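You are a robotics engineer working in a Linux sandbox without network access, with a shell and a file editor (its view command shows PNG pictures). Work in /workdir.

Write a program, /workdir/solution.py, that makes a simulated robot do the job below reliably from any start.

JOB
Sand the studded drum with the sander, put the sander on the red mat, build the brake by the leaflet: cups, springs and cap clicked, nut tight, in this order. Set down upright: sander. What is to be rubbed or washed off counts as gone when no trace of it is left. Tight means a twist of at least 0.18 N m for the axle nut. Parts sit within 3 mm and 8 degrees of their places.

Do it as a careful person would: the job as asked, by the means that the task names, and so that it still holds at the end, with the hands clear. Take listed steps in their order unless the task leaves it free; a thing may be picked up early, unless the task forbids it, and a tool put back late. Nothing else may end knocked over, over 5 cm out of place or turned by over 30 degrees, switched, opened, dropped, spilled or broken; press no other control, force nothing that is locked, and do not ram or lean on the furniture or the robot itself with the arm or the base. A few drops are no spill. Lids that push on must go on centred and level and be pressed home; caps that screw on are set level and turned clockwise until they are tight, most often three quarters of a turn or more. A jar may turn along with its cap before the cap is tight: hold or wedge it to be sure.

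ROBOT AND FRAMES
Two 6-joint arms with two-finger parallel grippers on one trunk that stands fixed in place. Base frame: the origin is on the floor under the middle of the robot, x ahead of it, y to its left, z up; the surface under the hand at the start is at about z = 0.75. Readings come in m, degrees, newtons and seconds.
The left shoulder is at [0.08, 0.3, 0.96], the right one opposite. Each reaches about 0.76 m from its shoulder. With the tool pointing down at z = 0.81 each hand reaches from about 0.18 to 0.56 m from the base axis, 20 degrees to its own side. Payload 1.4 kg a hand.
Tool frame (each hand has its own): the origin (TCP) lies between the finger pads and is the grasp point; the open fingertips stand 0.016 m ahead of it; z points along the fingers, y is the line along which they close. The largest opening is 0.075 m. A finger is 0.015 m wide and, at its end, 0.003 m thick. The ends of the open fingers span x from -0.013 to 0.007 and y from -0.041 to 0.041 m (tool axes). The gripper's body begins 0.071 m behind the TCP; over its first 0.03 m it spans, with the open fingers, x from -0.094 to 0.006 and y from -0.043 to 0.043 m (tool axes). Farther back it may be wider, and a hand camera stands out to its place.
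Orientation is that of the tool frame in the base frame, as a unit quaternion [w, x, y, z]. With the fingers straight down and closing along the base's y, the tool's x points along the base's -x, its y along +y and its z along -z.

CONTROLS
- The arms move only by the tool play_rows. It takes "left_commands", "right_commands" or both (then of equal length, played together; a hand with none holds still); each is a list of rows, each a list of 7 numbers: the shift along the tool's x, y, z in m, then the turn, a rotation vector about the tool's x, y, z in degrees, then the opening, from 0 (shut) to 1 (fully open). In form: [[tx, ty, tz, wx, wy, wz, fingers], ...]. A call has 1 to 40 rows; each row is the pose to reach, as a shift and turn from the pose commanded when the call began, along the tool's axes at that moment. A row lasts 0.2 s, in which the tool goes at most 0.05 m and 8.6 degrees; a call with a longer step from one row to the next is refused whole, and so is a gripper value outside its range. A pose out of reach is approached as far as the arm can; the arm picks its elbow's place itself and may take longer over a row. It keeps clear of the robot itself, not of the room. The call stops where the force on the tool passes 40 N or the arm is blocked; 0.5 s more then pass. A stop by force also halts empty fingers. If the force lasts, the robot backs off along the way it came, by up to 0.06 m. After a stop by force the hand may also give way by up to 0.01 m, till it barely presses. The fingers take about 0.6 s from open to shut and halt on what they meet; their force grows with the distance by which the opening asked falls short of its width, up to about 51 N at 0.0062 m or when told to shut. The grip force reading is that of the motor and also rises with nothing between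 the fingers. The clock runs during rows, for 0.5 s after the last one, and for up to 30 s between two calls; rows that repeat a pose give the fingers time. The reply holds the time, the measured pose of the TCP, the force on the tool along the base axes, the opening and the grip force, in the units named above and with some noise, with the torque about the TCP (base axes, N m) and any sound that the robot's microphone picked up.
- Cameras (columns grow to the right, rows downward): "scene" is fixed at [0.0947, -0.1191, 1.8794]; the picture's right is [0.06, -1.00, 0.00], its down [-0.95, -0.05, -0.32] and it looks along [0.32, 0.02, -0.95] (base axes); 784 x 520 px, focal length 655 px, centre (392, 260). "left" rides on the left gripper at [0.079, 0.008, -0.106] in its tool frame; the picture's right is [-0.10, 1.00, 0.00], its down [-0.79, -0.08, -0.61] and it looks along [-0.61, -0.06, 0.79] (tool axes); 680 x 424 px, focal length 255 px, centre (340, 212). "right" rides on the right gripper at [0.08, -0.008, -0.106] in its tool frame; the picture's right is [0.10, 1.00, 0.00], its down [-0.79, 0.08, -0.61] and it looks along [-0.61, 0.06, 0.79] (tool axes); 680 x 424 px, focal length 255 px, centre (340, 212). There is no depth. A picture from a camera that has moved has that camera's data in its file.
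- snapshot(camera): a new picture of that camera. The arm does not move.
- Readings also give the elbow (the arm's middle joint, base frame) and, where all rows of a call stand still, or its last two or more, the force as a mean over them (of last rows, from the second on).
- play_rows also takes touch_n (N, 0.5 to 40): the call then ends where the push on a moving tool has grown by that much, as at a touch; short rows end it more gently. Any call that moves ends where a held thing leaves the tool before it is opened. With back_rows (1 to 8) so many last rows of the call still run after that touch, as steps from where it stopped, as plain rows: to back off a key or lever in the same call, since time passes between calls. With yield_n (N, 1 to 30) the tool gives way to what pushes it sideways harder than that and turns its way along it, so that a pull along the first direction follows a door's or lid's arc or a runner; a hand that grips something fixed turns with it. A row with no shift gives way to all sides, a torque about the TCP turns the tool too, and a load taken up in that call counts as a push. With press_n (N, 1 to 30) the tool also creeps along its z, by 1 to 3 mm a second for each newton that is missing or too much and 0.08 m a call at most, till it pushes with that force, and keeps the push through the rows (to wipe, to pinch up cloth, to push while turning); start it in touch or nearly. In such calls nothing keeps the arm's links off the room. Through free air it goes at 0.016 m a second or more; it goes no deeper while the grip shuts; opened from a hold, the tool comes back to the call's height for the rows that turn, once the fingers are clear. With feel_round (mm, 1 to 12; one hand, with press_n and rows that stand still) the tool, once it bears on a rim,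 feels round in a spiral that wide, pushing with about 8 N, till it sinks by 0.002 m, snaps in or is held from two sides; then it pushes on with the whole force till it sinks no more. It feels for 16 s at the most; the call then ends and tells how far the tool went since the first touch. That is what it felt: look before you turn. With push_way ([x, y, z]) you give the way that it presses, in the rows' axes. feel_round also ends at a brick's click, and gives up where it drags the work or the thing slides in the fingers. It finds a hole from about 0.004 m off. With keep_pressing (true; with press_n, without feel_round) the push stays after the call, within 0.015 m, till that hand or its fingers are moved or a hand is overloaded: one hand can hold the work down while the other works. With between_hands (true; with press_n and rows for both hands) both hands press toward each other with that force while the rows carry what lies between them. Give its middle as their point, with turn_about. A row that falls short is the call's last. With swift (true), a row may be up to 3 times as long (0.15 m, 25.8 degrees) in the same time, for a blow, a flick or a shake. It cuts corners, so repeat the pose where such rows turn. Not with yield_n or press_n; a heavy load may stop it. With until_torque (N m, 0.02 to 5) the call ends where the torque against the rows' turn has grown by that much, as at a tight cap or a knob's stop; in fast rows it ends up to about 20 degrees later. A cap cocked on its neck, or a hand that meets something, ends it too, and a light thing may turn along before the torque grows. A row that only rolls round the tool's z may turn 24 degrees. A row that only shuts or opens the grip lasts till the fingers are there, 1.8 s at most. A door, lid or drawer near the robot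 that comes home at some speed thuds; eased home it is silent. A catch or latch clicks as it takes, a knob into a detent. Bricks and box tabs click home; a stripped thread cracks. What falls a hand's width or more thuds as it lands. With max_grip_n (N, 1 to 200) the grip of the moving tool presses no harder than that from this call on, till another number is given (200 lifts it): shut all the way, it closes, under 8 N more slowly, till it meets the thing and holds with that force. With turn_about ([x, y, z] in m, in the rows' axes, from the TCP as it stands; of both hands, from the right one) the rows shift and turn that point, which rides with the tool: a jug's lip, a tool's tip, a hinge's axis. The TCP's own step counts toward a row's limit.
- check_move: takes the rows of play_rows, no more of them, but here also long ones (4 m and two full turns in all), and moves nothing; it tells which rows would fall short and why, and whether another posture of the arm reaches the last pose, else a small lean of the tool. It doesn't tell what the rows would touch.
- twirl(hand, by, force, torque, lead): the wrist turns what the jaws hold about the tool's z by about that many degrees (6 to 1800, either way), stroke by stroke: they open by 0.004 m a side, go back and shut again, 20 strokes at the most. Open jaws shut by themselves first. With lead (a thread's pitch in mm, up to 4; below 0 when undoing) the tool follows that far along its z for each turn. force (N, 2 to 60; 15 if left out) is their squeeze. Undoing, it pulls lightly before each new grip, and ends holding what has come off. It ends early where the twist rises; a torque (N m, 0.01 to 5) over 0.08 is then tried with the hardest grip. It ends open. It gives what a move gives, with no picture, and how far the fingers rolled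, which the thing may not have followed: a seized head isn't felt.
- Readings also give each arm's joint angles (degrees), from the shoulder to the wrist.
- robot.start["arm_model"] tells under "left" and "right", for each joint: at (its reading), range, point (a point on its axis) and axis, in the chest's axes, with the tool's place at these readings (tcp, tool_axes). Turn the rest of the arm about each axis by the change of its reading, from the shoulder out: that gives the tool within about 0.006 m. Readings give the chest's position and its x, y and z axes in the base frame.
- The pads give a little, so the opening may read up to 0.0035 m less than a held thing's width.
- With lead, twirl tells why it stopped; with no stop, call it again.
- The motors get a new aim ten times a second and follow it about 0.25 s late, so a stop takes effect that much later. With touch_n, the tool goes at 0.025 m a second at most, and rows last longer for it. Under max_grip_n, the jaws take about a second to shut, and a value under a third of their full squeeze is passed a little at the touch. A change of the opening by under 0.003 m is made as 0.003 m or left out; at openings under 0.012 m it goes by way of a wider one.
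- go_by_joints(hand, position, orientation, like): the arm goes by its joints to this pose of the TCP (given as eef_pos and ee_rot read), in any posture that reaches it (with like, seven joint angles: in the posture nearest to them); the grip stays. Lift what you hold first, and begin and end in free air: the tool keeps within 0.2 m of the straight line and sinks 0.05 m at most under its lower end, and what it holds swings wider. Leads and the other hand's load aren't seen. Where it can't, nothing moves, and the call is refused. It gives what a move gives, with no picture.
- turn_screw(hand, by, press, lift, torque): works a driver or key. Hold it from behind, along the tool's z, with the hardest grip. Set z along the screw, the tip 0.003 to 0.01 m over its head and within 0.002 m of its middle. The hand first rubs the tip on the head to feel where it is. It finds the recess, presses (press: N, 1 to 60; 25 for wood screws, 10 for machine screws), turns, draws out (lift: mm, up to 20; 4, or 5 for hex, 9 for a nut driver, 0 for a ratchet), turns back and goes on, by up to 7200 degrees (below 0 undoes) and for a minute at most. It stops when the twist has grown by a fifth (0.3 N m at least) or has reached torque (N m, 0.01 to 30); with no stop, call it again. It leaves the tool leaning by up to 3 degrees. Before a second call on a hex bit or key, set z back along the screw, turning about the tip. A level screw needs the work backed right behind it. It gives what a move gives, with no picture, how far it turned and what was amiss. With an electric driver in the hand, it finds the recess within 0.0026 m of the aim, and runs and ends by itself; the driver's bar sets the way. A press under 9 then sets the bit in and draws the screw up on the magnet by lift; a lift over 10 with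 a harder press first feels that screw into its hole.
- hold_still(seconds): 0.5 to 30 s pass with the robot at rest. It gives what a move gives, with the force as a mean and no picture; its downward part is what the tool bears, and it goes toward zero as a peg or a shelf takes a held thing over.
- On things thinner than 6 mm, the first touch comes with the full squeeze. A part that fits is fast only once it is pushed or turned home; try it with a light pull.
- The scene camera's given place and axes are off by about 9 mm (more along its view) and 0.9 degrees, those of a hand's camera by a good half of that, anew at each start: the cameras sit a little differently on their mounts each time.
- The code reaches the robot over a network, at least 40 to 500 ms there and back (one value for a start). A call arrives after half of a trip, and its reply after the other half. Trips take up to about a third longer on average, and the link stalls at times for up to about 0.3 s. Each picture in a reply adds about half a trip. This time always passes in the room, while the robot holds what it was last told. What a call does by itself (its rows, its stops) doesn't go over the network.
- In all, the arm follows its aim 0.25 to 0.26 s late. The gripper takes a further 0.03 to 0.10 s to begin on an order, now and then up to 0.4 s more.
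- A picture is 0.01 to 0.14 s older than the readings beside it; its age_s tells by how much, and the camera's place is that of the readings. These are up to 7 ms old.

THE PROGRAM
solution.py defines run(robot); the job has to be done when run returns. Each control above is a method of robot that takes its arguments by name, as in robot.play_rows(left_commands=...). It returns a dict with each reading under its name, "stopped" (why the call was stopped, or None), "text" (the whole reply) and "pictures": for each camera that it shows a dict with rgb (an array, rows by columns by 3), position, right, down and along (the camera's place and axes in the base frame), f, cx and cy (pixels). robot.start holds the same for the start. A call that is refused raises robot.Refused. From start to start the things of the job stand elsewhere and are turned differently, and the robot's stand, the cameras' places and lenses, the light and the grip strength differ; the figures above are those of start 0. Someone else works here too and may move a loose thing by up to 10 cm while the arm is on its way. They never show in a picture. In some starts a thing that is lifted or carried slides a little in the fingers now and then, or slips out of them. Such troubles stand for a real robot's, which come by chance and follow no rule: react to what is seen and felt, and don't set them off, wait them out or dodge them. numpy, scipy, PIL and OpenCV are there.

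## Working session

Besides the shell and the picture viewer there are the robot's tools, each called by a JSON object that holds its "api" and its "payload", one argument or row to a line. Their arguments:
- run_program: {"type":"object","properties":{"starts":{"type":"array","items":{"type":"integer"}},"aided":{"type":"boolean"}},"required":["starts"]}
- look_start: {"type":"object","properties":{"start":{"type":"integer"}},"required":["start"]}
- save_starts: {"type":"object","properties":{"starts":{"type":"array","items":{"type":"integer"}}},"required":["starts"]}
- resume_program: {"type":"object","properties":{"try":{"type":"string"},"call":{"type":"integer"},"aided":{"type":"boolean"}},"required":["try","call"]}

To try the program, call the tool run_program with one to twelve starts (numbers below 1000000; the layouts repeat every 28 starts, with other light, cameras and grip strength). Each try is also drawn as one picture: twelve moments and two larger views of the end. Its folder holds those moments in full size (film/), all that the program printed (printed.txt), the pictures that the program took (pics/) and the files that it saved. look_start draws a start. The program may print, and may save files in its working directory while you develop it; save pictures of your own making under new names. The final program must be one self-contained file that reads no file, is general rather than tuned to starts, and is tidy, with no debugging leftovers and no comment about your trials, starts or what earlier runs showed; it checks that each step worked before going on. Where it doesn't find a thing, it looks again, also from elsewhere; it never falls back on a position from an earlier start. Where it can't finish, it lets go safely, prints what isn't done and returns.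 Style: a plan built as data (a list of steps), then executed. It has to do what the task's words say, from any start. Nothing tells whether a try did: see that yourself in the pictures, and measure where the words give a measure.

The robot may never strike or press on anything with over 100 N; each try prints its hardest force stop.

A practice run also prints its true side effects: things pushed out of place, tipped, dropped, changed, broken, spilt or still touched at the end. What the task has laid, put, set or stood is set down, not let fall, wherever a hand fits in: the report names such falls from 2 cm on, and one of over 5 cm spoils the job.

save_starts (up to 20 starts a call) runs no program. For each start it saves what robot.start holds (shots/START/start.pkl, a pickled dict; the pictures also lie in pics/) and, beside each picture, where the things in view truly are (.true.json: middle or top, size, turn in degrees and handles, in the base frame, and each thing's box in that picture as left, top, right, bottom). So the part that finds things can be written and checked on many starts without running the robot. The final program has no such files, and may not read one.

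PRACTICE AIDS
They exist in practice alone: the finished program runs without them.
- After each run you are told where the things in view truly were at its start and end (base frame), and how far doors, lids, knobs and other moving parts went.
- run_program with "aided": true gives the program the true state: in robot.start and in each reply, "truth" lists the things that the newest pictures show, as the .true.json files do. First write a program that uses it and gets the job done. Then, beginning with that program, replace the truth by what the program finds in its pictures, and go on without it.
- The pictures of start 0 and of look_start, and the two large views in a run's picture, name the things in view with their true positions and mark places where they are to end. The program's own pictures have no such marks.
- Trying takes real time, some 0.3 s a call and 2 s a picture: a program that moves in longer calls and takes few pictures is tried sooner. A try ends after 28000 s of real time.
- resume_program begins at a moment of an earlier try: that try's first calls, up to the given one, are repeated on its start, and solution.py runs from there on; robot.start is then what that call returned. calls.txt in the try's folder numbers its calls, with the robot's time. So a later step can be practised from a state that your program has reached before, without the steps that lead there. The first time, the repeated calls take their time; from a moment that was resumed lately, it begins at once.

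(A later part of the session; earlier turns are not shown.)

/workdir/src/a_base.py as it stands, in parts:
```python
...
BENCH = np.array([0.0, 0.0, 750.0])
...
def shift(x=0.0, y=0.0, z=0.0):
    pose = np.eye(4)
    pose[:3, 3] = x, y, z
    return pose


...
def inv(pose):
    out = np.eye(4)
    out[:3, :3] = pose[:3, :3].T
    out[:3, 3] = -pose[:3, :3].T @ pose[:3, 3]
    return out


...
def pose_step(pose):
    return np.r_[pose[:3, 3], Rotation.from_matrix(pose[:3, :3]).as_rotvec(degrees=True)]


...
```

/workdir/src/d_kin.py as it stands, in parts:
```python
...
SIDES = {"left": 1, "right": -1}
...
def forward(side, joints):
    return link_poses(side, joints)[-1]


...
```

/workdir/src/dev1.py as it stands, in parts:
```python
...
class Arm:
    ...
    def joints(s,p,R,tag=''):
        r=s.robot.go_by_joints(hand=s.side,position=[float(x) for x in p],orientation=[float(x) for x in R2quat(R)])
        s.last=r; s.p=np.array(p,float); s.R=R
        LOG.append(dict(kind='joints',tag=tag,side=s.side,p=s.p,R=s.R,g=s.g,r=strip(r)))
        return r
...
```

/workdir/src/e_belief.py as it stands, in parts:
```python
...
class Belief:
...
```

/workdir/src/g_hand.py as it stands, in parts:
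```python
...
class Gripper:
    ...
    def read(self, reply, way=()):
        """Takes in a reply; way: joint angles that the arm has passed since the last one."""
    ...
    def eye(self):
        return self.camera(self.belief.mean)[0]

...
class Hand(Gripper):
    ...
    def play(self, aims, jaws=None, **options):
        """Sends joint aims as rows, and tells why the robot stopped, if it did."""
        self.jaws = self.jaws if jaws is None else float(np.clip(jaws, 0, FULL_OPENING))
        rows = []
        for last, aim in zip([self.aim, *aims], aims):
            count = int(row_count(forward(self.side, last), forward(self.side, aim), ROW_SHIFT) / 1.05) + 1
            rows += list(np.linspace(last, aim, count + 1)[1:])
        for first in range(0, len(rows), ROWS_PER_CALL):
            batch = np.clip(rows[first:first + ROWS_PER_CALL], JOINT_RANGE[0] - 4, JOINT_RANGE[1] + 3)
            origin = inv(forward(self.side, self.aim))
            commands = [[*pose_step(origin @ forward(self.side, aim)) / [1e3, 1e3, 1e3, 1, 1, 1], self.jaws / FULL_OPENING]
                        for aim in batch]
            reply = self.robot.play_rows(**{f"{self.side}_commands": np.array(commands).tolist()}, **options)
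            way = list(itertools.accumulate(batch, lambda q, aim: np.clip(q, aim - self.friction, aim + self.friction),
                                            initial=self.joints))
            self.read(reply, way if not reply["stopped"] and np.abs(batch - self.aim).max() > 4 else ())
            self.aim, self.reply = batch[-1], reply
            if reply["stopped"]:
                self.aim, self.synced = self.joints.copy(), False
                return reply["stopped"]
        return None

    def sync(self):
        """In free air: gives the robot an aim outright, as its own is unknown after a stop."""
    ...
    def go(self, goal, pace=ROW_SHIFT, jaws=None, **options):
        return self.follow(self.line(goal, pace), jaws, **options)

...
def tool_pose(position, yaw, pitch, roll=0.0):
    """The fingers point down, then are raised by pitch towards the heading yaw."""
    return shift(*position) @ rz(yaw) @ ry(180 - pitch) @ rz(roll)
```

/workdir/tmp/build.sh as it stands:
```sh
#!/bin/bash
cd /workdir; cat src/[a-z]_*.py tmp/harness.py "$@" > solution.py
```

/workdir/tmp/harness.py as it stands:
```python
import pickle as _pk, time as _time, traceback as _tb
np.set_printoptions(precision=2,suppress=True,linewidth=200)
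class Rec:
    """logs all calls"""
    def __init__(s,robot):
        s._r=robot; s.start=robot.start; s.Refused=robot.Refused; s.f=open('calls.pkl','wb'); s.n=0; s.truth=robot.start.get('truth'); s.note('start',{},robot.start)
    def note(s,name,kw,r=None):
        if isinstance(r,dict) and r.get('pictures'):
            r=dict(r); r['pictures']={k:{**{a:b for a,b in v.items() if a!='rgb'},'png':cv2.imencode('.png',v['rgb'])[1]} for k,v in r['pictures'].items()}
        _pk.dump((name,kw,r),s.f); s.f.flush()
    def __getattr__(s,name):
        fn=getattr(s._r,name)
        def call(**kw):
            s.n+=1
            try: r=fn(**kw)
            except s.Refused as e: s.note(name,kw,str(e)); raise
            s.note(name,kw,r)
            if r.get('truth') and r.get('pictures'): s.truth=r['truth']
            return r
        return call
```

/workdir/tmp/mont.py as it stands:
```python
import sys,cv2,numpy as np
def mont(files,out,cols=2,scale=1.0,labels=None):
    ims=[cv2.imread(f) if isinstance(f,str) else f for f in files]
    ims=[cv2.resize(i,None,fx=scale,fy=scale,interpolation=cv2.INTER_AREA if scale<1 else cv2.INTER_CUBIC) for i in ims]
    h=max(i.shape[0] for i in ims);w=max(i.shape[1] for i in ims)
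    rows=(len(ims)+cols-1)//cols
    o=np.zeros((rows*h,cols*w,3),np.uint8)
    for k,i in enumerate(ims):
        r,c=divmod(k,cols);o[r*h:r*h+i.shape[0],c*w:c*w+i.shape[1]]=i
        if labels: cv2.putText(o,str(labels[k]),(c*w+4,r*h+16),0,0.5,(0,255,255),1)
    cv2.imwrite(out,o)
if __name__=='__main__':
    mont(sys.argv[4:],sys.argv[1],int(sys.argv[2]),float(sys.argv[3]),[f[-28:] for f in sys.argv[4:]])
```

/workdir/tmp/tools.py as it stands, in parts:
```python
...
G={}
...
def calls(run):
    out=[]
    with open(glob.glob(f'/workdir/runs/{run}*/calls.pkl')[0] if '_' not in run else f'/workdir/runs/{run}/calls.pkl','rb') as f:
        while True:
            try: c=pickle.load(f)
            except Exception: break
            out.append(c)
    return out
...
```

{"api": "run_program", "payload": {
  "starts": [2],
  "aided": true
}}

```text
start 2: the program ran to its end; ended at 173 s after 120 calls; force stops 0; side effects: none; picture: runs/010_start2/film.png
truly, at the start (base frame, m): sander middle [0.227, -0.125, 0.768], turned -100.0 degrees; studded drum middle [0.456, -0.133, 0.798], turned -69.0 degrees; red mat top [0.26, -0.22, 0.755], turned -90.0 degrees; wheel cylinder middle [0.223, 0.292, 0.763], turned -157.0 degrees; relined shoe middle [0.345, 0.468, 0.764], turned 118.0 degrees; wheel bearing middle [0.207, 0.11, 0.756], turned -92.0 degrees; relined shoe middle [0.334, 0.321, 0.764], turned -86.0 degrees; wheel bearing middle [0.27, 0.219, 0.756], turned 85.0 degrees; spacer tube middle [0.297, -0.008, 0.772], turned 30.0 degrees; axle washer middle [0.265, 0.085, 0.763], turned -90.0 degrees; hold-down cup middle [0.225, 0.497, 0.756], turned 74.0 degrees; hold-down cup middle [0.237, 0.41, 0.756], turned -74.0 degrees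; return spring middle [0.47, 0.283, 0.754], turned 177.0 degrees; return spring middle [0.423, 0.251, 0.754], turned -15.0 degrees; dust cap middle [0.552, 0.442, 0.765], turned 35.0 degrees; cork-lined disc middle [0.355, -0.45, 0.819], turned 0.0 degrees
truly, at the end (base frame, m): sander middle [0.227, -0.125, 0.768], turned -100.0 degrees; studded drum middle [0.456, -0.133, 0.798], turned -69.0 degrees; red mat top [0.26, -0.22, 0.755], turned -90.0 degrees; wheel cylinder middle [0.223, 0.292, 0.763], turned -157.0 degrees; relined shoe middle [0.345, 0.468, 0.764], turned 118.0 degrees; wheel bearing middle [0.207, 0.11, 0.756], turned -92.0 degrees; relined shoe middle [0.334, 0.321, 0.764], turned -86.0 degrees; wheel bearing middle [0.27, 0.219, 0.756], turned 85.0 degrees; spacer tube middle [0.297, -0.008, 0.772], turned 30.0 degrees; axle washer middle [0.265, 0.085, 0.763], turned -90.0 degrees; hold-down cup middle [0.225, 0.497, 0.756], turned 74.0 degrees; hold-down cup middle [0.237, 0.41, 0.756], turned -74.0 degrees; return spring middle [0.47, 0.283, 0.754], turned 177.0 degrees; return spring middle [0.423, 0.251, 0.754], turned -15.0 degrees; dust cap middle [0.552, 0.442, 0.765], turned 35.0 degrees; cork-lined disc middle [0.355, -0.45, 0.819], turned 0.0 degrees
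[-0.7  0.2  0.6] [-0.01  0.02  0.01] [ -1.5   10.56   8.25 -19.02  -1.13  -1.16]
35 15 None [ -7.13   2.6  104.92] [-0.3 -0.7  1.4] [-0.01  0.08  0.  ] [ -1.57  11.65   8.32 -19.96  -1.26  -1.31]
35 20 None [-7.13  2.6  99.33] [ 0.2 -0.6  0.4] [-0.03  0.04  0.05] [ -1.55  12.52   7.97 -20.48  -1.27  -1.39]
35 30 None [-6.53  3.6  88.17] [ 0.9 -0.5  1.3] [-0.04  0.05  0.05] [ -1.72  14.14   7.32 -21.3   -1.22  -1.32]
35 40 None [-8.06  3.44 78.7 ] [0.  0.  1.7] [ 0.01  0.03 -0.01] [ -1.87  16.83   6.74 -23.55  -1.28  -1.48]
35 50 None [-7.78  3.47 69.94] [-0.8 -0.3  0.5] [0.   0.01 0.03] [ -1.94  19.26   6.43 -25.8   -1.4   -1.51]
35 60 None [-7.88  3.48 69.84] [ 0.5 -0.6  0.8] [-0.01  0.04  0.05] [ -1.95  24.63   7.18 -31.93  -1.41  -1.52]
35 40 None [-11.9    2.73  84.78] [ 0.2 -0.5 -2.3] [ 0.   -0.03  0.01] [ -2.2   18.95   7.74 -27.28  -1.42  -1.69]
35 20 None [-10.62   3.17 104.62] [ 1.8 -0.2 -2.2] [ 0.   -0.04  0.03] [ -2.22  13.98   8.92 -23.28  -1.51  -1.79]
35 10 None [-10.42   3.47 105.42] [ 1.2  0.  -0.5] [ 0.02 -0.05 -0.01] [ -2.25  10.48   7.78 -18.74  -1.47  -1.72]
35 0 None [-10.33   3.47 105.51] [ 1.   0.5 -1.1] [ 0.02 -0.03  0.03] [ -2.27   7.68   6.14 -14.16  -1.5   -1.7 ]
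25 5 None [ -9.64   3.66 106.71] [ 1.4 -1.2 -1.2] [-0.01 -0.06  0.04] [-0.06  0.75  0.97 -1.72 -0.    0.05]
25 10 None [ -9.14   4.35 106.61] [-0.1 -1.   0. ] [-0.01  0.03  0.01] [-0.16  1.61  1.75 -3.1   0.   -0.02]
25 15 None [ -6.76   5.39 103.92] [-0.2  0.1  0. ] [-0.02  0.03  0.02] [-0.13  1.34  2.36 -3.33 -0.01  0.02]
25 20 None [-8.49  4.65 97.54] [ 0.2 -1.1  1.8] [0.01 0.05 0.02] [-0.15  1.84  1.88 -3.46  0.01 -0.01]
25 30 None [-9.31  4.47 87.47] [0.8 0.  0.1] [-0.01  0.03  0.02] [-0.23  2.51  1.65 -3.9  -0.07 -0.18]
25 40 None [-7.79  5.18 77.71] [-0.7  0.4  0.7] [-0.01  0.04  0.02] [-0.1   2.39  1.89 -4.   -0.03 -0.18]
25 50 None [-7.61  5.27 70.94] [-0.7 -0.2  1.6] [-0.03  0.04  0.01] [-0.04  3.68  2.32 -5.72  0.   -0.13]
25 60 None [-7.73  5.21 70.84] [-0.8 -0.1  0.5] [-0.01  0.04  0.  ] [ -0.02   7.26   3.68 -10.67   0.01  -0.11]
25 40 None [-11.43   3.16  83.48] [ 0.8  0.1 -2. ] [ 0.03 -0.01  0.04] [-0.11  4.66  2.72 -7.65 -0.15 -0.21]
25 20 None [-10.88   3.69 103.52] [ 0.6  0.7 -0.8] [ 0.02 -0.02 -0.02] [ 0.04  3.17  3.12 -6.53  0.04 -0.12]
25 10 None [-10.9    3.67 105.72] [ 1.  -0.4 -2.4] [ 0.04 -0.05  0.04] [-0.05  1.58  1.75 -3.57 -0.01 -0.19]
25 0 None [-10.81   3.72 105.73] [ 0.  -1.  -1.9] [-0.01 -0.03  0.05] [-0.03 -0.05 -0.1  -0.09 -0.   -0.18]
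```

```bash
cd /workdir; export OMP_NUM_THREADS=1; cat > tmp/a.py <<'E'
from tools import *
C=calls('010')
for n,kw,r in C[1:24]:
    if n in('play_rows','go_by_joints'):
        side='right'
        if 'right_commands' in kw or kw.get('hand')=='right': print(n,len(kw.get('right_commands',[])),r['right_eef_pos'],r['right_joint angles'],r['right_ft_force'],r['text'].split('chest axes')[1].split('\n')[1:3])
    elif n=='press': print('   ',kw['aim'])
E
python tmp/a.py | cut -c1-420
```

```text
play_rows 3 [0.4014, -0.3015, 0.9752] [0.1, 24.1, 0.0, 76.1, 78.4, 90.5, -0.6] [-0.2, -0.6, -0.8] []
go_by_joints 0 [0.4018, -0.3007, 0.9751] [0.2, 24.2, 0.0, 76.1, 78.4, 90.5, -0.5] [-0.1, -0.2, -1.2] []
play_rows 7 [0.2575, -0.2197, 0.8137] [21.9, 10.9, 0.0, 133.9, 35.9, 89.7, 0.1] [0.1, -0.8, 2.1] []
play_rows 3 [0.2551, -0.2207, 0.7753] [22.2, 17.9, 0.0, 137.1, 26.2, 90.1, 0.1] [1.1, 0.6, 0.5] []
play_rows 3 [0.255, -0.2209, 0.7733] [22.1, 18.3, 0.0, 137.1, 25.8, 90.0, 0.1] [0.3, -0.5, 0.8] []
    [ 22.21  18.86 137.37  24.86  90.14   0.07]
play_rows 3 [0.2567, -0.2204, 0.7697] [22.1, 19.2, 0.0, 137.1, 24.7, 90.0, 0.1] [-0.3, -0.9, 6.1] []
    [ 22.21  19.9  137.61  23.57  90.14   0.07]
play_rows 3 [0.2568, -0.2201, 0.7692] [22.2, 19.3, 0.0, 137.1, 24.5, 90.0, 0.1] [-0.7, -0.6, 9.0] []
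    [ 22.21  20.96 137.83  22.29  90.14   0.07]
play_rows 3 [0.2568, -0.2198, 0.7686] [22.2, 19.4, 0.0, 137.1, 24.4, 90.1, 0.1] [-1.1, -1.4, 13.9] []
    [ 22.21  22.04 138.02  21.01  90.14   0.07]
play_rows 3 [0.2568, -0.2195, 0.7676] [22.3, 20.3, 0.0, 136.4, 25.0, 90.1, 0.2] [-0.7, -1.2, 25.8] []
    [ 22.21  24.26 138.33  18.48  90.14   0.07]
play_rows 3 [0.2554, -0.2204, 0.7648] [22.2, 21.2, 0.0, 136.2, 25.0, 90.1, 0.1] [-0.6, -0.6, 33.9] []
    [ 22.21  26.55 138.54  15.99  90.14   0.07]
play_rows 3 [0.2555, -0.2204, 0.7646] [22.2, 21.4, 0.0, 136.1, 25.2, 90.1, 0.1] [0.5, -0.2, 35.5] []
    [ 22.21  28.9  138.64  13.54  90.14   0.07]
play_rows 3 [0.2555, -0.2204, 0.7646] [22.2, 21.4, 0.0, 136.1, 25.2, 90.1, 0.1] [-1.5, -0.6, 34.6] []
    [ 22.21  31.29 138.64  11.14  90.14   0.07]
play_rows 3 [0.257, -0.2195, 0.7686] [22.3, 20.4, 0.0, 136.0, 25.7, 90.1, 0.1] [1.1, -0.5, 16.5] []
```

```bash
cd /workdir; export OMP_NUM_THREADS=1; cat > tmp/a.py <<'E'
from tools import *
C=calls('010'); k=0
for n,kw,r in C[1:]:
    if n in('play_rows','go_by_joints'):
        k+=1
        if 10<k<40 and ('right_commands' in kw or kw.get('hand')=='right'): print(k,len(kw.get('right_commands',[])),np.array(kw['right_commands'][-1][:3])*1000 if n=='play_rows' else '',np.array(r['right_eef_pos'])*1000-BENCH,r['right_joint angles'],r['right_ft_force'],r['right_opening'],[l for l in r['text'].split('\n') if not l.startswith(('left','right_','ch','cl','truth'))])
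E
python tmp/a.py | cut -c1-330
```

```text
11 3 [-0.19  0.02 10.  ] [ 256.8 -219.5   17.6] [22.3, 20.3, 0.0, 136.4, 25.0, 90.1, 0.2] [-0.7, -1.2, 25.8] 0.0 ["right joints allow a turn about the tool's z of: [120.0, -110.0]"]
12 3 [-0.19  0.02 10.  ] [ 255.4 -220.4   14.8] [22.2, 21.2, 0.0, 136.2, 25.0, 90.1, 0.1] [-0.6, -0.6, 33.9] 0.0 ["right joints allow a turn about the tool's z of: [0.0, -110.0]"]
13 3 [-0.19  0.02 10.  ] [ 255.5 -220.4   14.6] [22.2, 21.4, 0.0, 136.1, 25.2, 90.1, 0.1] [0.5, -0.2, 35.5] 0.0 ["right hand out of reach, approached as far as the arm can: row 1 (row 1: the arm would meet the robot's body; short by 0.009 m and 0.0 degrees)", "right joints allow a turn about the tool's z of: [0.0, -110.0]"]
14 3 [-0.19  0.02 10.  ] [ 255.5 -220.4   14.6] [22.2, 21.4, 0.0, 136.1, 25.2, 90.1, 0.1] [-1.5, -0.6, 34.6] 0.0 ["right hand out of reach, approached as far as the arm can: row 1 (row 1: the arm would meet the robot's body; short by 0.01 m and 0.0 degrees)", "right joints allow a turn about the tool's z of: [0.0, -110.0]"]
15 3 [  0.38  -0.05 -20.  ] [ 257.  -219.5   18.6] [22.3, 20.4, 0.0, 136.0, 25.7, 90.1, 0.1] [1.1, -0.5, 16.5] 0.0 ["right joints allow a turn about the tool's z of: [120.0, -110.0]"]
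16 3 [  0.38  -0.05 -20.  ] [ 256.9 -219.2   23.6] [22.4, 19.2, 0.0, 136.0, 26.5, 90.1, 0.1] [1.7, 0.6, -1.1] 0.0 ["right joints allow a turn about the tool's z of: [120.0, -110.0]"]
17 3 [  0.19  -0.02 -10.  ] [ 256.8 -218.5   32.4] [22.5, 17.0, 0.0, 135.9, 28.3, 90.1, 0.2] [0.1, 0.4, -0.3] 0.0 ["right joints allow a turn about the tool's z of: [120.0, -110.0]"]
18 3 [  0.19  -0.02 -10.  ] [ 253.  -220.2   41.4] [22.5, 15.0, 0.0, 135.9, 30.9, 90.1, 0.1] [-0.4, -0.2, -1.0] 0.0 ["right joints allow a turn about the tool's z of: [120.0, -120.0]"]
19 2 [ -7.24  -1.26 -44.46] [ 259.8 -220.1   85.9] [21.9, 7.3, 0.0, 131.8, 41.0, 90.1, -0.1] [-0.1, -0.4, -2.6] 0.0 ["right joints allow a turn about the tool's z of: [120.0, -120.0]"]
20 5 [ 3.89 -0.43  4.41] [ 257.9 -220.9   85.7] [22.7, -27.0, 0.0, 163.7, 8.4, 91.4, 1.2] [0.9, 0.8, 1.5] 0.0 ["right joints allow a turn about the tool's z of: [100.0, -100.0]"]
21 4 [30.47 -0.04 31.6 ] [ 253.4 -220.1   74.8] [22.9, -24.8, 0.0, 165.4, 5.4, 90.9, 1.2] [-0.5, 0.7, 1.1] 0.0 ["right hand out of reach, approached as far as the arm can: row 3 (row 3: the arm would meet the robot's body; short by 0.015 m and 0.0 degrees)", "right joints allow a turn about the tool's z of: [10.0, -80.0]"]
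22 4 [-27.36   2.32 -39.53] [ 250.4 -217.7  111.9] [24.5, -32.4, 0.0, 158.5, 20.4, 92.0, 2.4] [0.5, -0.2, -2.1] 0.0 ["right hand out of reach, approached as far as the arm can: row 4 (row 4: the arm would meet the robot's body; short by 0.003 m and 0.0 degrees)", "right joints allow a turn about the tool's z of: [0.0, -130.0]"]
23 3 [2.79 0.   4.15] [ 251.7 -217.5  112.4] [24.4, -32.4, 0.0, 158.6, 20.1, 92.0, 2.4] [-0.7, 0.2, 0.6] 0.0 ["right joints allow a turn about the tool's z of: [120.0, -130.0]"]
24 3 [2.79 0.   4.15] [ 252.5 -217.1  109.2] [24.4, -31.8, 0.0, 159.3, 18.6, 92.0, 2.4] [-0.3, -0.7, 1.4] 0.0 ["right joints allow a turn about the tool's z of: [120.0, -120.0]"]
25 3 [2.79 0.   4.15] [ 252.5 -217.2  103.6] [24.3, -30.8, 0.0, 160.2, 16.7, 92.0, 2.4] [0.2, -0.6, 0.4] 0.0 ["right joints allow a turn about the tool's z of: [120.0, -110.0]"]
26 3 [5.58 0.01 8.3 ] [ 253.1 -216.1   92.6] [24.6, -28.6, 0.0, 162.2, 12.4, 92.1, 2.5] [0.9, -0.5, 1.3] 0.0 ["right joints allow a turn about the tool's z of: [110.0, -100.0]"]
27 3 [5.58 0.01 8.3 ] [ 251.5 -216.3   83.1] [24.8, -26.8, 0.0, 164.0, 9.0, 92.2, 2.6] [0.0, 0.0, 1.7] 0.0 ["right joints allow a turn about the tool's z of: [0.0, -90.0]"]
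28 3 [5.58 0.01 8.3 ] [ 251.7 -216.3   74.3] [24.8, -24.5, 0.0, 165.3, 5.4, 92.2, 2.7] [-0.8, -0.3, 0.5] 0.0 ["right joints allow a turn about the tool's z of: [0.0, -80.0]"]
29 3 [5.58 0.01 8.3 ] [ 251.6 -216.3   74.2] [24.8, -24.5, 0.0, 165.3, 5.3, 92.2, 2.7] [0.5, -0.6, 0.8] 0.0 ["right hand out of reach, approached as far as the arm can: row 1 (row 1: the arm would meet the robot's body; short by 0.01 m and 0.0 degrees)", "right joints allow a turn about the tool's z of: [0.0, -80.0]"]
30 3 [-11.17  -0.01 -16.59] [ 247.7 -217.    89.2] [25.1, -29.0, 0.0, 163.0, 12.7, 92.3, 2.8] [0.2, -0.5, -2.3] 0.0 ["right joints allow a turn about the tool's z of: [110.0, -100.0]"]
31 3 [-11.17  -0.01 -16.59] [ 249.1 -216.5  109.1] [25.1, -32.3, 0.0, 159.3, 19.5, 92.3, 2.8] [1.8, -0.2, -2.2] 0.0 ["right joints allow a turn about the tool's z of: [130.0, -130.0]"]
32 3 [-5.58 -0.01 -8.3 ] [ 249.3 -216.2  109.9] [25.1, -32.3, 0.0, 159.1, 19.7, 92.3, 2.9] [1.2, 0.0, -0.5] 0.0 ["right hand out of reach, approached as far as the arm can: row 1 (row 1: the arm would meet the robot's body; short by 0.009 m and 0.0 degrees)", "right joints allow a turn about the tool's z of: [0.0, -130.0]"]
33 3 [-5.58 -0.01 -8.3 ] [ 249.4 -216.2  110. ] [25.1, -32.3, 0.0, 159.1, 19.7, 92.3, 2.9] [1.0, 0.5, -1.1] 0.0 ["right hand out of reach, approached as far as the arm can: row 1 (row 1: the arm would meet the robot's body; short by 0.01 m and 0.0 degrees)", "right joints allow a turn about the tool's z of: [0.0, -130.0]"]
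34 2 [ 7.96 -2.23 13.57] [ 249.5 -216.1  110.1] [25.1, -32.3, 0.0, 159.0, 19.7, 92.3, 2.9] [-0.1, -0.1, -1.6] 0.0 ["right hand out of reach, approached as far as the arm can: row 1 (row 1: the arm would meet the robot's body; short by 0.008 m and 1.0 degrees)", "right joints allow a turn about the tool's z of: [0.0, -130.0]"]
35 6 [-6.36  0.2  -1.01] [ 249.6 -216.1  110.2] [25.1, -32.3, 0.0, 159.0, 19.7, 92.3, 2.9] [1.1, -0.2, -1.0] 0.0 ["right hand out of reach, approached as far as the arm can: row 1 (row 1: the arm would meet the robot's body; short by 0.039 m and 7.0 degrees)", "right joints allow a turn about the tool's z of: [0.0, -130.0]"]
36 10 [13.77 -2.83 35.31] [ 250.1 -216.2  111.1] [24.9, -32.5, 0.0, 159.0, 19.8, 92.3, 3.3] [0.1, -0.2, -2.2] 0.0 ["right hand out of reach, approached as far as the arm can: row 1 (row 1: the arm would meet the robot's body; short by 0.005 m and 6.0 degrees)", "right joints allow a turn about the tool's z of: [0.0, -130.0]"]
37 8 [-31.28  12.52 -74.2 ] [ 250.1 -216.   111.2] [25.0, -32.5, 0.0, 159.0, 19.8, 92.3, 3.3] [1.4, -1.2, -1.2] 0.0 ["right hand out of reach, approached as far as the arm can: row 1 (row 1: the arm would meet the robot's body; short by 0.015 m and 7.0 degrees)", "right joints allow a turn about the tool's z of: [0.0, -130.0]"]
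38 3 [2.78 0.01 4.16] [ 250.6 -215.3  111.1] [25.1, -32.5, 0.0, 159.0, 19.5, 92.3, 3.3] [-0.1, -1.0, 0.0] 0.0 ["right joints allow a turn about the tool's z of: [120.0, -130.0]"]
39 3 [2.78 0.01 4.16] [ 252.9 -214.4  108.2] [25.1, -31.4, 0.0, 159.4, 17.8, 92.4, 3.3] [-0.2, 0.1, 0.0] 0.0 ["right joints allow a turn about the tool's z of: [120.0, -120.0]"]
```

```bash
cd /workdir; export OMP_NUM_THREADS=1; cat > tmp/a.py <<'E'
from tools import *
C=calls('010'); G=[kw for n,kw,r in C if n=='go']
for k,g in enumerate(G[:25]): print(k%5,'move',g['want']-g['q0'],'lead',g['aim']-g['want'],'miss',g['joints']-g['want'],g['err'].round(1))
for k in range(5):
    print(k,'rms err',np.sqrt(np.mean([g['err']**2 for g in G[k::5]],0)))
    D=np.array([g['want']-g['q0'] for g in G[k::5]]); E=np.array([g['aim']-g['joints'] for g in G[k::5]]); m=abs(D)>.8
    print('   lag',(E*np.sign(D)*m).sum(0)/np.maximum(m.sum(0),1),np.array([(E*np.sign(D))[m[:,j],j].std() if m[:,j].any() else 0 for j in range(6)]))
E
python tmp/a.py | cut -c1-330
```

```text
0 move [ -3.5    7.02  -1.75 -28.13  10.8   21.99] lead [-0.22  0.85 -0.6  -0.45  0.45  0.42] miss [-0.14 -0.13 -0.39  0.02 -0.17 -0.16] [1.5 0.8 3.1]
1 move [  0.4    1.58   9.55 -10.66   0.22   0.19] lead [ 0.09  0.93  0.6  -0.45  0.4   0.42] miss [-0.09 -0.23  0.96 -0.55  0.02 -0.01] [-2.4  0.6 -2.7]
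2 move [ 0.27  0.47 -1.27  0.69  0.04  0.14] lead [ 0.31  0.86 -0.6   0.45  0.45  0.45] miss [ 0.17  0.15  0.61 -0.24  0.05  0.17] [-2.2 -1.5 -4.2]
3 move [-0.67 -0.11 -0.73  0.24 -0.19 -0.47] lead [-0.08 -0.14 -0.6   0.45 -0.41 -0.37] miss [ 0.34 -0.11  0.85 -0.34  0.03 -0.07] [-2.6 -2.8 -3.3]
4 move [-0.28  0.7   1.77 -2.82  0.    0.23] lead [-0.32  0.86  0.6  -0.45 -0.4   0.37] miss [-0.01  0.1   0.01  0.37  0.    0.2 ] [-1.7 -0.2 -1.2]
0 move [  0.14 -43.13  43.19 -18.35 -19.15 -31.71] lead [-0.4  -0.87  0.6  -0.45 -0.46 -0.38] miss [ 0.01  0.2   0.29 -0.94  0.22  0.11] [ 1.9  0.6 -1. ]
1 move [ -0.05   4.49   8.01 -12.    -0.29  -0.12] lead [-0.3   0.87  0.6  -0.45 -0.39 -0.44] miss [-0.34  0.53  0.08  0.06 -0.   -0.35] [-1.2  2.2 -3.6]
2 move [ 0.18 -0.79  0.09  0.01 -0.17  0.23] lead [ 0.24 -0.84  0.6  -0.39 -0.45  0.37] miss [-0.05 -0.2   0.82 -0.66 -0.16  0.32] [-2.1 -0.5 -2.3]
3 move [ 0.63  0.47 -1.    0.58  0.52 -0.06] lead [ 0.16  0.84 -0.6   0.45  0.36 -0.2 ] miss [-0.14  0.65 -0.08 -0.13 -0.19 -0.09] [ 0.2  0.4 -2.9]
4 move [ 0.02  1.34  2.21 -3.97  0.11  0.03] lead [ 0.35  0.9   0.6  -0.45  0.44 -0.18] miss [ 0.44  0.44 -0.13  0.53  0.3   0.13] [-1.7 -2.  -2.9]
0 move [ 16.74  12.16 -34.78  31.53   9.17  10.57] lead [ 0.49  0.93 -0.6   0.45  0.53  0.52] miss [-0.03 -0.15  0.48 -0.39 -0.21 -0.24] [-0.8 -0.1 -1.3]
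1 move [  0.16   3.17   7.72 -10.8    0.24   0.31] lead [ 0.21  0.87  0.6  -0.45  0.42  0.38] miss [ 0.04  0.13 -0.1   0.34 -0.13  0.12] [-1.1 -0.5 -0.8]
2 move [ 0.73  0.55 -0.75 -0.16  0.58  0.53] lead [ 0.35  0.9  -0.6  -0.45  0.4   0.45] miss [ 0.03  0.6  -0.53  0.3  -0.15  0.22] [ 0.9 -1.1 -1.5]
3 move [-0.89 -2.06  2.29 -0.65 -0.24 -0.78] lead [-0.05 -0.84  0.6  -0.45 -0.35 -0.37] miss [-0.05  0.09 -0.56  0.43 -0.26 -0.28] [ 1.2 -0.5  1.9]
4 move [-0.15  2.    1.71 -3.62  0.23  0.18] lead [-0.35  0.84  0.6  -0.45  0.37  0.37] miss [-0.33  0.23 -0.16  0.34  0.05  0.23] [-0.2  2.4 -1.2]
0 move [  3.08  12.29 -36.36  37.42   5.04  15.6 ] lead [ 0.05  0.9  -0.6   0.45  0.52  0.45] miss [-0.12  0.56 -0.66  0.51 -0.26  0.02] [ 0.6 -0.1 -1. ]
1 move [  0.12   0.74  10.19 -11.32   0.29  -0.02] lead [ 0.35  0.9   0.6  -0.45  0.42  0.13] miss [ 0.16  0.06  0.11  0.14 -0.19  0.17] [-1.6 -1.5 -1. ]
2 move [ 0.03 -0.52  0.51 -0.33  0.31  0.01] lead [ 0.35 -0.85  0.6  -0.45  0.39  0.08] miss [ 0.31  0.21  0.4   0.03 -0.09  0.07] [-3.  -1.8 -3.5]
3 move [-1.13  1.03 -2.2   0.52 -0.17 -0.65] lead [-0.05  0.85 -0.6   0.45 -0.33 -0.37] miss [ 0.31 -0.13  0.23 -0.07 -0.25 -0.01] [-1.5 -2.8 -0.1]
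4 move [ 0.02  0.13  3.28 -3.4   0.46  0.41] lead [-0.15  0.9   0.6  -0.45  0.35  0.37] miss [-0.03  0.25  0.27  0.08 -0.07  0.13] [-2.   0.5 -3.1]
0 move [-13.6  -32.56  30.79 -15.77 -19.59 -35.73] lead [-0.35 -0.84  0.6  -0.45 -0.39 -0.37] miss [-0.16  0.06 -0.01 -0.36  0.2  -0.05] [1.6 1.5 0.3]
1 move [  0.26   3.93   8.3  -11.86  -0.24   0.05] lead [ 0.26  0.84  0.6  -0.45 -0.41  0.24] miss [-0.15  0.21  0.01  0.56 -0.27 -0.11] [-2.4  0.3 -2.1]
2 move [ 0.65 -0.79  0.53 -0.63  0.54  0.44] lead [ 0.14 -0.84  0.6  -0.45  0.35  0.37] miss [-0.14 -0.16  0.19  0.36 -0.    0.21] [-2.3  0.8 -0.8]
3 move [ 0.21  0.72 -0.69 -0.38  0.02 -0.19] lead [ 0.35  0.84 -0.6  -0.45  0.48 -0.4 ] miss [ 0.04  0.12  0.34  0.01 -0.12 -0.04] [-2.2 -0.4 -2.6]
4 move [-0.71  1.6   1.75 -3.73 -0.15 -0.31] lead [-0.05  0.9   0.6  -0.45 -0.4  -0.42] miss [ 0.1   0.07  0.56  0.   -0.03 -0.14] [-3.5 -0.4 -3.5]
0 rms err [1.42 1.67 1.67]
   lag [0.22 0.63 0.22 0.12 0.58 0.49] [0.25 0.6  0.79 0.62 0.15 0.17]
1 rms err [1.89 1.35 2.33]
   lag [0.   0.84 0.5  0.62 0.   0.  ] [0.   0.3  0.4  0.29 0.   0.  ]
2 rms err [2.1  1.41 2.59]
   lag [0.   1.21 1.07 0.   0.   0.  ] [0.   0.   0.24 0.   0.   0.  ]
3 rms err [1.4  1.58 2.28]
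   lag [0.22 0.95 0.82 0.84 0.   0.7 ] [0.14 0.03 0.23 0.   0.   0.  ]
4 rms err [2.8  1.49 3.83]
   lag [0.   0.84 0.57 0.65 0.   0.  ] [0.   0.41 0.39 0.53 0.   0.  ]
```

```bash
cd /workdir; export OMP_NUM_THREADS=1; python - <<'E'
s=open('src/g_hand.py').read()
s=s.replace('''            if reply["stopped"]:
                self.aim, self.synced = self.joints.copy(), False
                return reply["stopped"]
''','''            trouble = reply["stopped"] or next((reply[key] for key in reply if "out of reach" in key), None)
            if trouble:
                self.aim, self.synced = self.joints.copy(), False
                return trouble
''')
open('src/g_hand.py','w').write(s)
E
cat > tmp/run4.py <<'E'
def run(robot):
    robot=Rec(robot); B=Belief(); H={s:Hand(robot,B,s) for s in SIDES}
    rng=np.random.default_rng(1)
    for h in H.values(): h.go(shift(z=90)@h.pose); h.sync()
    h=H['left']; h.go(tool_pose([600,330,120],0,30))
    def rec(tag,aims,**kw):
        q0=h.joints.copy(); h.play(aims); robot.note('t',dict(tag=tag,q0=q0,aims=np.array(aims),q=h.joints.copy(),**kw))
    E=np.eye(6); m=np.array([1,1,1,1,1,1.])
    base=h.joints.copy()
    for k in range(4): rec('rest',[base,base])
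    for s in list(np.arange(1,14)*.2)+list(2.6-np.arange(1,20)*.2): rec('step',[base+s*m*[.5,1,1,1,1,1]],s=s)
    for sg in (1,-1):
        for a in [.6,.8,1,1.2,1.4,1.6,1.8,2.2]:
            q=h.joints.copy(); rec('pulse',[q+sg*a*m*[.5,0,1,1,1,1],q],s=sg*a)
    for k in range(10):
        q=base+rng.normal(size=6)*1.5
        rec('dither',[q+(-1)**i*a*np.array([.6,1.8,1.3,1,1,1]) for i,a in enumerate(np.linspace(1.8,0.3,12))]+[q])
    for k in range(10):
        q=base+rng.normal(size=6)*1.5
        rec('dither2',[q+(-1)**(i//2)*a*np.array([.6,1.8,1.3,1,1,1]) for i,a in enumerate(np.linspace(1.4,0.3,20))]+[q])
    # self-collision probe
    h.go(tool_pose([400,300,220],0,10))
    for pitch in (0,30):
      for az in (0,-45,45):
        for z in (5,40,100,160,220):
            o=[]
            for r in (120,150,180,210,240,270,300):
                g=tool_pose([60+r*np.cos(np.radians(az)),300+r*np.sin(np.radians(az)),z],az,pitch)
                mid=tool_pose([60+350*np.cos(np.radians(az)),300+350*np.sin(np.radians(az)),z],az,pitch)
                O=inv(forward('left',h.aim)); t=robot.check_move(left_commands=[list(map(float,pose_step(O@p)/[1e3,1e3,1e3,1,1,1]))+[1] for p in (mid,g)])['text']
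                o.append('B' if 'body' in t else 'x' if 'short' in t else '.')
            print(pitch,az,z,''.join(o))
E
tmp/build.sh tmp/run4.py
```

```text
(no output)
```

{"api": "run_program", "payload": {
  "starts": [0]
}}

```text
start 0: the program ran to its end; ended at 234 s after 288 calls; force stops 0; side effects: none; picture: runs/011_start0/film.png
truly, at the start (base frame, m): sander middle [0.367, -0.126, 0.768], turned -90.0 degrees; studded drum middle [0.523, -0.371, 0.798], turned 101.0 degrees; red mat top [0.36, -0.32, 0.755], turned -90.0 degrees; wheel cylinder middle [0.629, 0.152, 0.763], turned 180.0 degrees; relined shoe middle [0.464, 0.366, 0.764], turned 89.0 degrees; wheel bearing middle [0.477, 0.453, 0.756], turned 87.0 degrees; relined shoe middle [0.465, 0.161, 0.764], turned -76.0 degrees; wheel bearing middle [0.388, -0.208, 0.756], turned 142.0 degrees; spacer tube middle [0.457, 0.276, 0.772], turned 149.0 degrees; axle washer middle [0.365, -0.015, 0.763], turned -90.0 degrees; hold-down cup middle [0.32, 0.405, 0.756], turned -104.0 degrees; hold-down cup middle [0.343, 0.332, 0.756], turned -99.0 degrees; return spring middle [0.555, 0.267, 0.754], turned -125.0 degrees; return spring middle [0.724, 0.267, 0.754], turned -31.0 degrees; axle nut middle [0.465, -0.121, 0.756], turned -44.0 degrees; dust cap middle [0.601, 0.418, 0.765], turned -26.0 degrees
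truly, at the end (base frame, m): sander middle [0.367, -0.126, 0.768], turned -90.0 degrees; studded drum middle [0.523, -0.371, 0.798], turned 101.0 degrees; red mat top [0.36, -0.32, 0.755], turned -90.0 degrees; wheel cylinder middle [0.629, 0.152, 0.763], turned 180.0 degrees; relined shoe middle [0.464, 0.366, 0.764], turned 89.0 degrees; wheel bearing middle [0.477, 0.453, 0.756], turned 87.0 degrees; relined shoe middle [0.465, 0.161, 0.764], turned -76.0 degrees; wheel bearing middle [0.388, -0.208, 0.756], turned 142.0 degrees; spacer tube middle [0.457, 0.276, 0.772], turned 149.0 degrees; axle washer middle [0.365, -0.015, 0.763], turned -90.0 degrees; hold-down cup middle [0.32, 0.405, 0.756], turned -104.0 degrees; hold-down cup middle [0.343, 0.332, 0.756], turned -99.0 degrees; return spring middle [0.555, 0.267, 0.754], turned -125.0 degrees; return spring middle [0.724, 0.267, 0.754], turned -31.0 degrees; axle nut middle [0.465, -0.121, 0.756], turned -44.0 degrees; dust cap middle [0.601, 0.418, 0.765], turned -26.0 degrees
0 0 5 BBB....
0 0 40 B......
0 0 100 BB.....
0 0 160 B......
0 0 220 .......
0 -45 5 BBBB...
0 -45 40 BBBB...
0 -45 100 BBB....
0 -45 160 B......
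0 -45 220 .......
0 45 5 BB.B...
0 45 40 BB.....
0 45 100 BB.....
0 45 160 B......
0 45 220 .......
30 0 5 BBBBB..
30 0 40 BBBBB..
30 0 100 BBB....
30 0 160 BBBB...
30 0 220 BB.....
30 -45 5 BBBBBB.
30 -45 40 BBBBBB.
30 -45 100 BBB....
30 -45 160 BBBB...
30 -45 220 BB.....
30 45 5 BBBBBBB
30 45 40 BBBBBBB
30 45 100 BBB....
30 45 160 BBBB...
30 45 220 BB.....
```

```bash
cd /workdir; export OMP_NUM_THREADS=1; cat > tmp/a.py <<'E'
from tools import *
C=calls('011'); G=[kw for n,kw,r in C if n=='t']
np.set_printoptions(linewidth=260)
for tag in ('rest','step'):
    g=[x for x in G if x['tag']==tag]; print(tag); print(np.array([x['q']-G[0]['q0'] for x in g]).T)
g=[x for x in G if x['tag']=='pulse']; print(np.array([[x['s'],*(x['q']-x['q0'])] for x in g]).T)
for tag in ('dither','dither2'):
    g=[x for x in G if x['tag']==tag]; E=np.array([x['q']-x['aims'][-1] for x in g]); print(tag,E.mean(0),E.std(0))
E
python tmp/a.py; cat runs/011*/printed.txt | paste - - - - -
```

```text
rest
[[-0.    0.11  0.1   0.11]
 [-0.04 -0.1  -0.1  -0.1 ]
 [ 0.    0.16  0.15  0.16]
 [ 0.04 -0.06 -0.06 -0.06]
 [-0.03  0.13  0.13  0.13]
 [-0.11 -0.05 -0.06 -0.05]]
step
[[ 0.18  0.17  0.16  0.34  0.25  0.3   0.37  0.5   0.54  0.74  0.66  0.78  1.    1.    0.93  0.99  0.94  0.91  0.7   0.65  0.64  0.66  0.58  0.57  0.33  0.25  0.17  0.16 -0.17 -0.14 -0.09 -0.35]
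 [ 0.06  0.06  0.    0.08  0.18  0.24  0.27  0.91  0.89  1.24  1.38  1.92  1.85  1.96  1.91  1.89  1.77  1.91  1.91  1.81  1.89  1.78  1.74  1.66  1.67  1.67  1.44  1.11  0.82  0.72  0.24  0.  ]
 [-0.14  0.1   0.32  0.95  0.93  1.09  1.44  1.51  1.8   1.75  1.94  2.24  2.36  2.22  2.03  1.83  1.98  1.77  1.64  1.74  1.37  1.29  1.05  0.71  0.56 -0.17 -0.27 -0.5  -0.48 -0.56 -0.53 -0.6 ]
 [ 0.18  0.2   0.26  0.37  0.53  0.79  0.62  1.78  1.52  1.9   1.94  2.61  2.56  2.7   2.7   2.58  2.19  2.05  1.71  1.49  1.3   1.03  0.96  0.68  0.47  0.62  0.35  0.33 -0.07 -0.26 -0.89 -1.13]
 [ 0.18  0.07  0.11  0.32  0.45  0.64  0.9   1.34  1.29  1.74  1.54  1.89  2.33  2.33  2.3   2.43  2.02  2.02  1.58  1.53  1.41  1.29  0.86  0.89  0.54  0.53  0.22  0.16 -0.43 -0.36 -0.31 -0.95]
 [ 0.01  0.03  0.12  0.12  0.23  0.82  0.82  1.19  1.47  1.57  1.77  1.93  2.17  2.17  2.11  2.14  1.94  2.03  1.92  1.76  1.31  1.36  1.15  0.9   0.74  0.44  0.33  0.23 -0.18 -0.28 -0.35 -0.53]]
[[ 0.6   0.8   1.    1.2   1.4   1.6   1.8   2.2  -0.6  -0.8  -1.   -1.2  -1.4  -1.6  -1.8  -2.2 ]
 [ 0.03  0.16  0.01  0.15  0.03  0.05  0.14  0.32  0.23  0.06 -0.11  0.02 -0.03 -0.14 -0.02 -0.28]
 [ 0.05  0.09 -0.02  0.03  0.05  0.01 -0.01  0.08 -0.07  0.08 -0.11 -0.1   0.03  0.14 -0.12  0.09]
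 [ 0.37 -0.02  0.54  0.59  0.16  0.47  0.82  0.15 -0.   -0.48 -0.2   0.38 -0.43 -0.39  0.04 -0.05]
 [ 0.05  0.03 -0.16  0.09  0.27 -0.12 -0.14  0.81 -0.04  0.29 -0.15 -0.64 -0.18 -0.21 -0.49 -0.74]
 [ 0.07  0.12  0.17  0.47  0.1   0.13  0.46  0.55  0.13 -0.   -0.35 -0.17 -0.12 -0.4  -0.26 -0.32]
 [ 0.12  0.25  0.08  0.12  0.23  0.37  0.6   0.29 -0.16 -0.05 -0.26 -0.17 -0.35 -0.39 -0.41 -0.3 ]]
dither [0.05 0.19 0.07 0.01 0.01 0.02] [0.09 0.16 0.27 0.21 0.15 0.07]
dither2 [ 0.04  0.26  0.08 -0.1   0.02 -0.04] [0.08 0.2  0.23 0.24 0.17 0.15]
0 0 5 BBB....	0 0 40 B......	0 0 100 BB.....	0 0 160 B......	0 0 220 .......
0 -45 5 BBBB...	0 -45 40 BBBB...	0 -45 100 BBB....	0 -45 160 B......	0 -45 220 .......
0 45 5 BB.B...	0 45 40 BB.....	0 45 100 BB.....	0 45 160 B......	0 45 220 .......
30 0 5 BBBBB..	30 0 40 BBBBB..	30 0 100 BBB....	30 0 160 BBBB...	30 0 220 BB.....
30 -45 5 BBBBBB.	30 -45 40 BBBBBB.	30 -45 100 BBB....	30 -45 160 BBBB...	30 -45 220 BB.....
30 45 5 BBBBBBB	30 45 40 BBBBBBB	30 45 100 BBB....	30 45 160 BBBB...	30 45 220 BB.....
```

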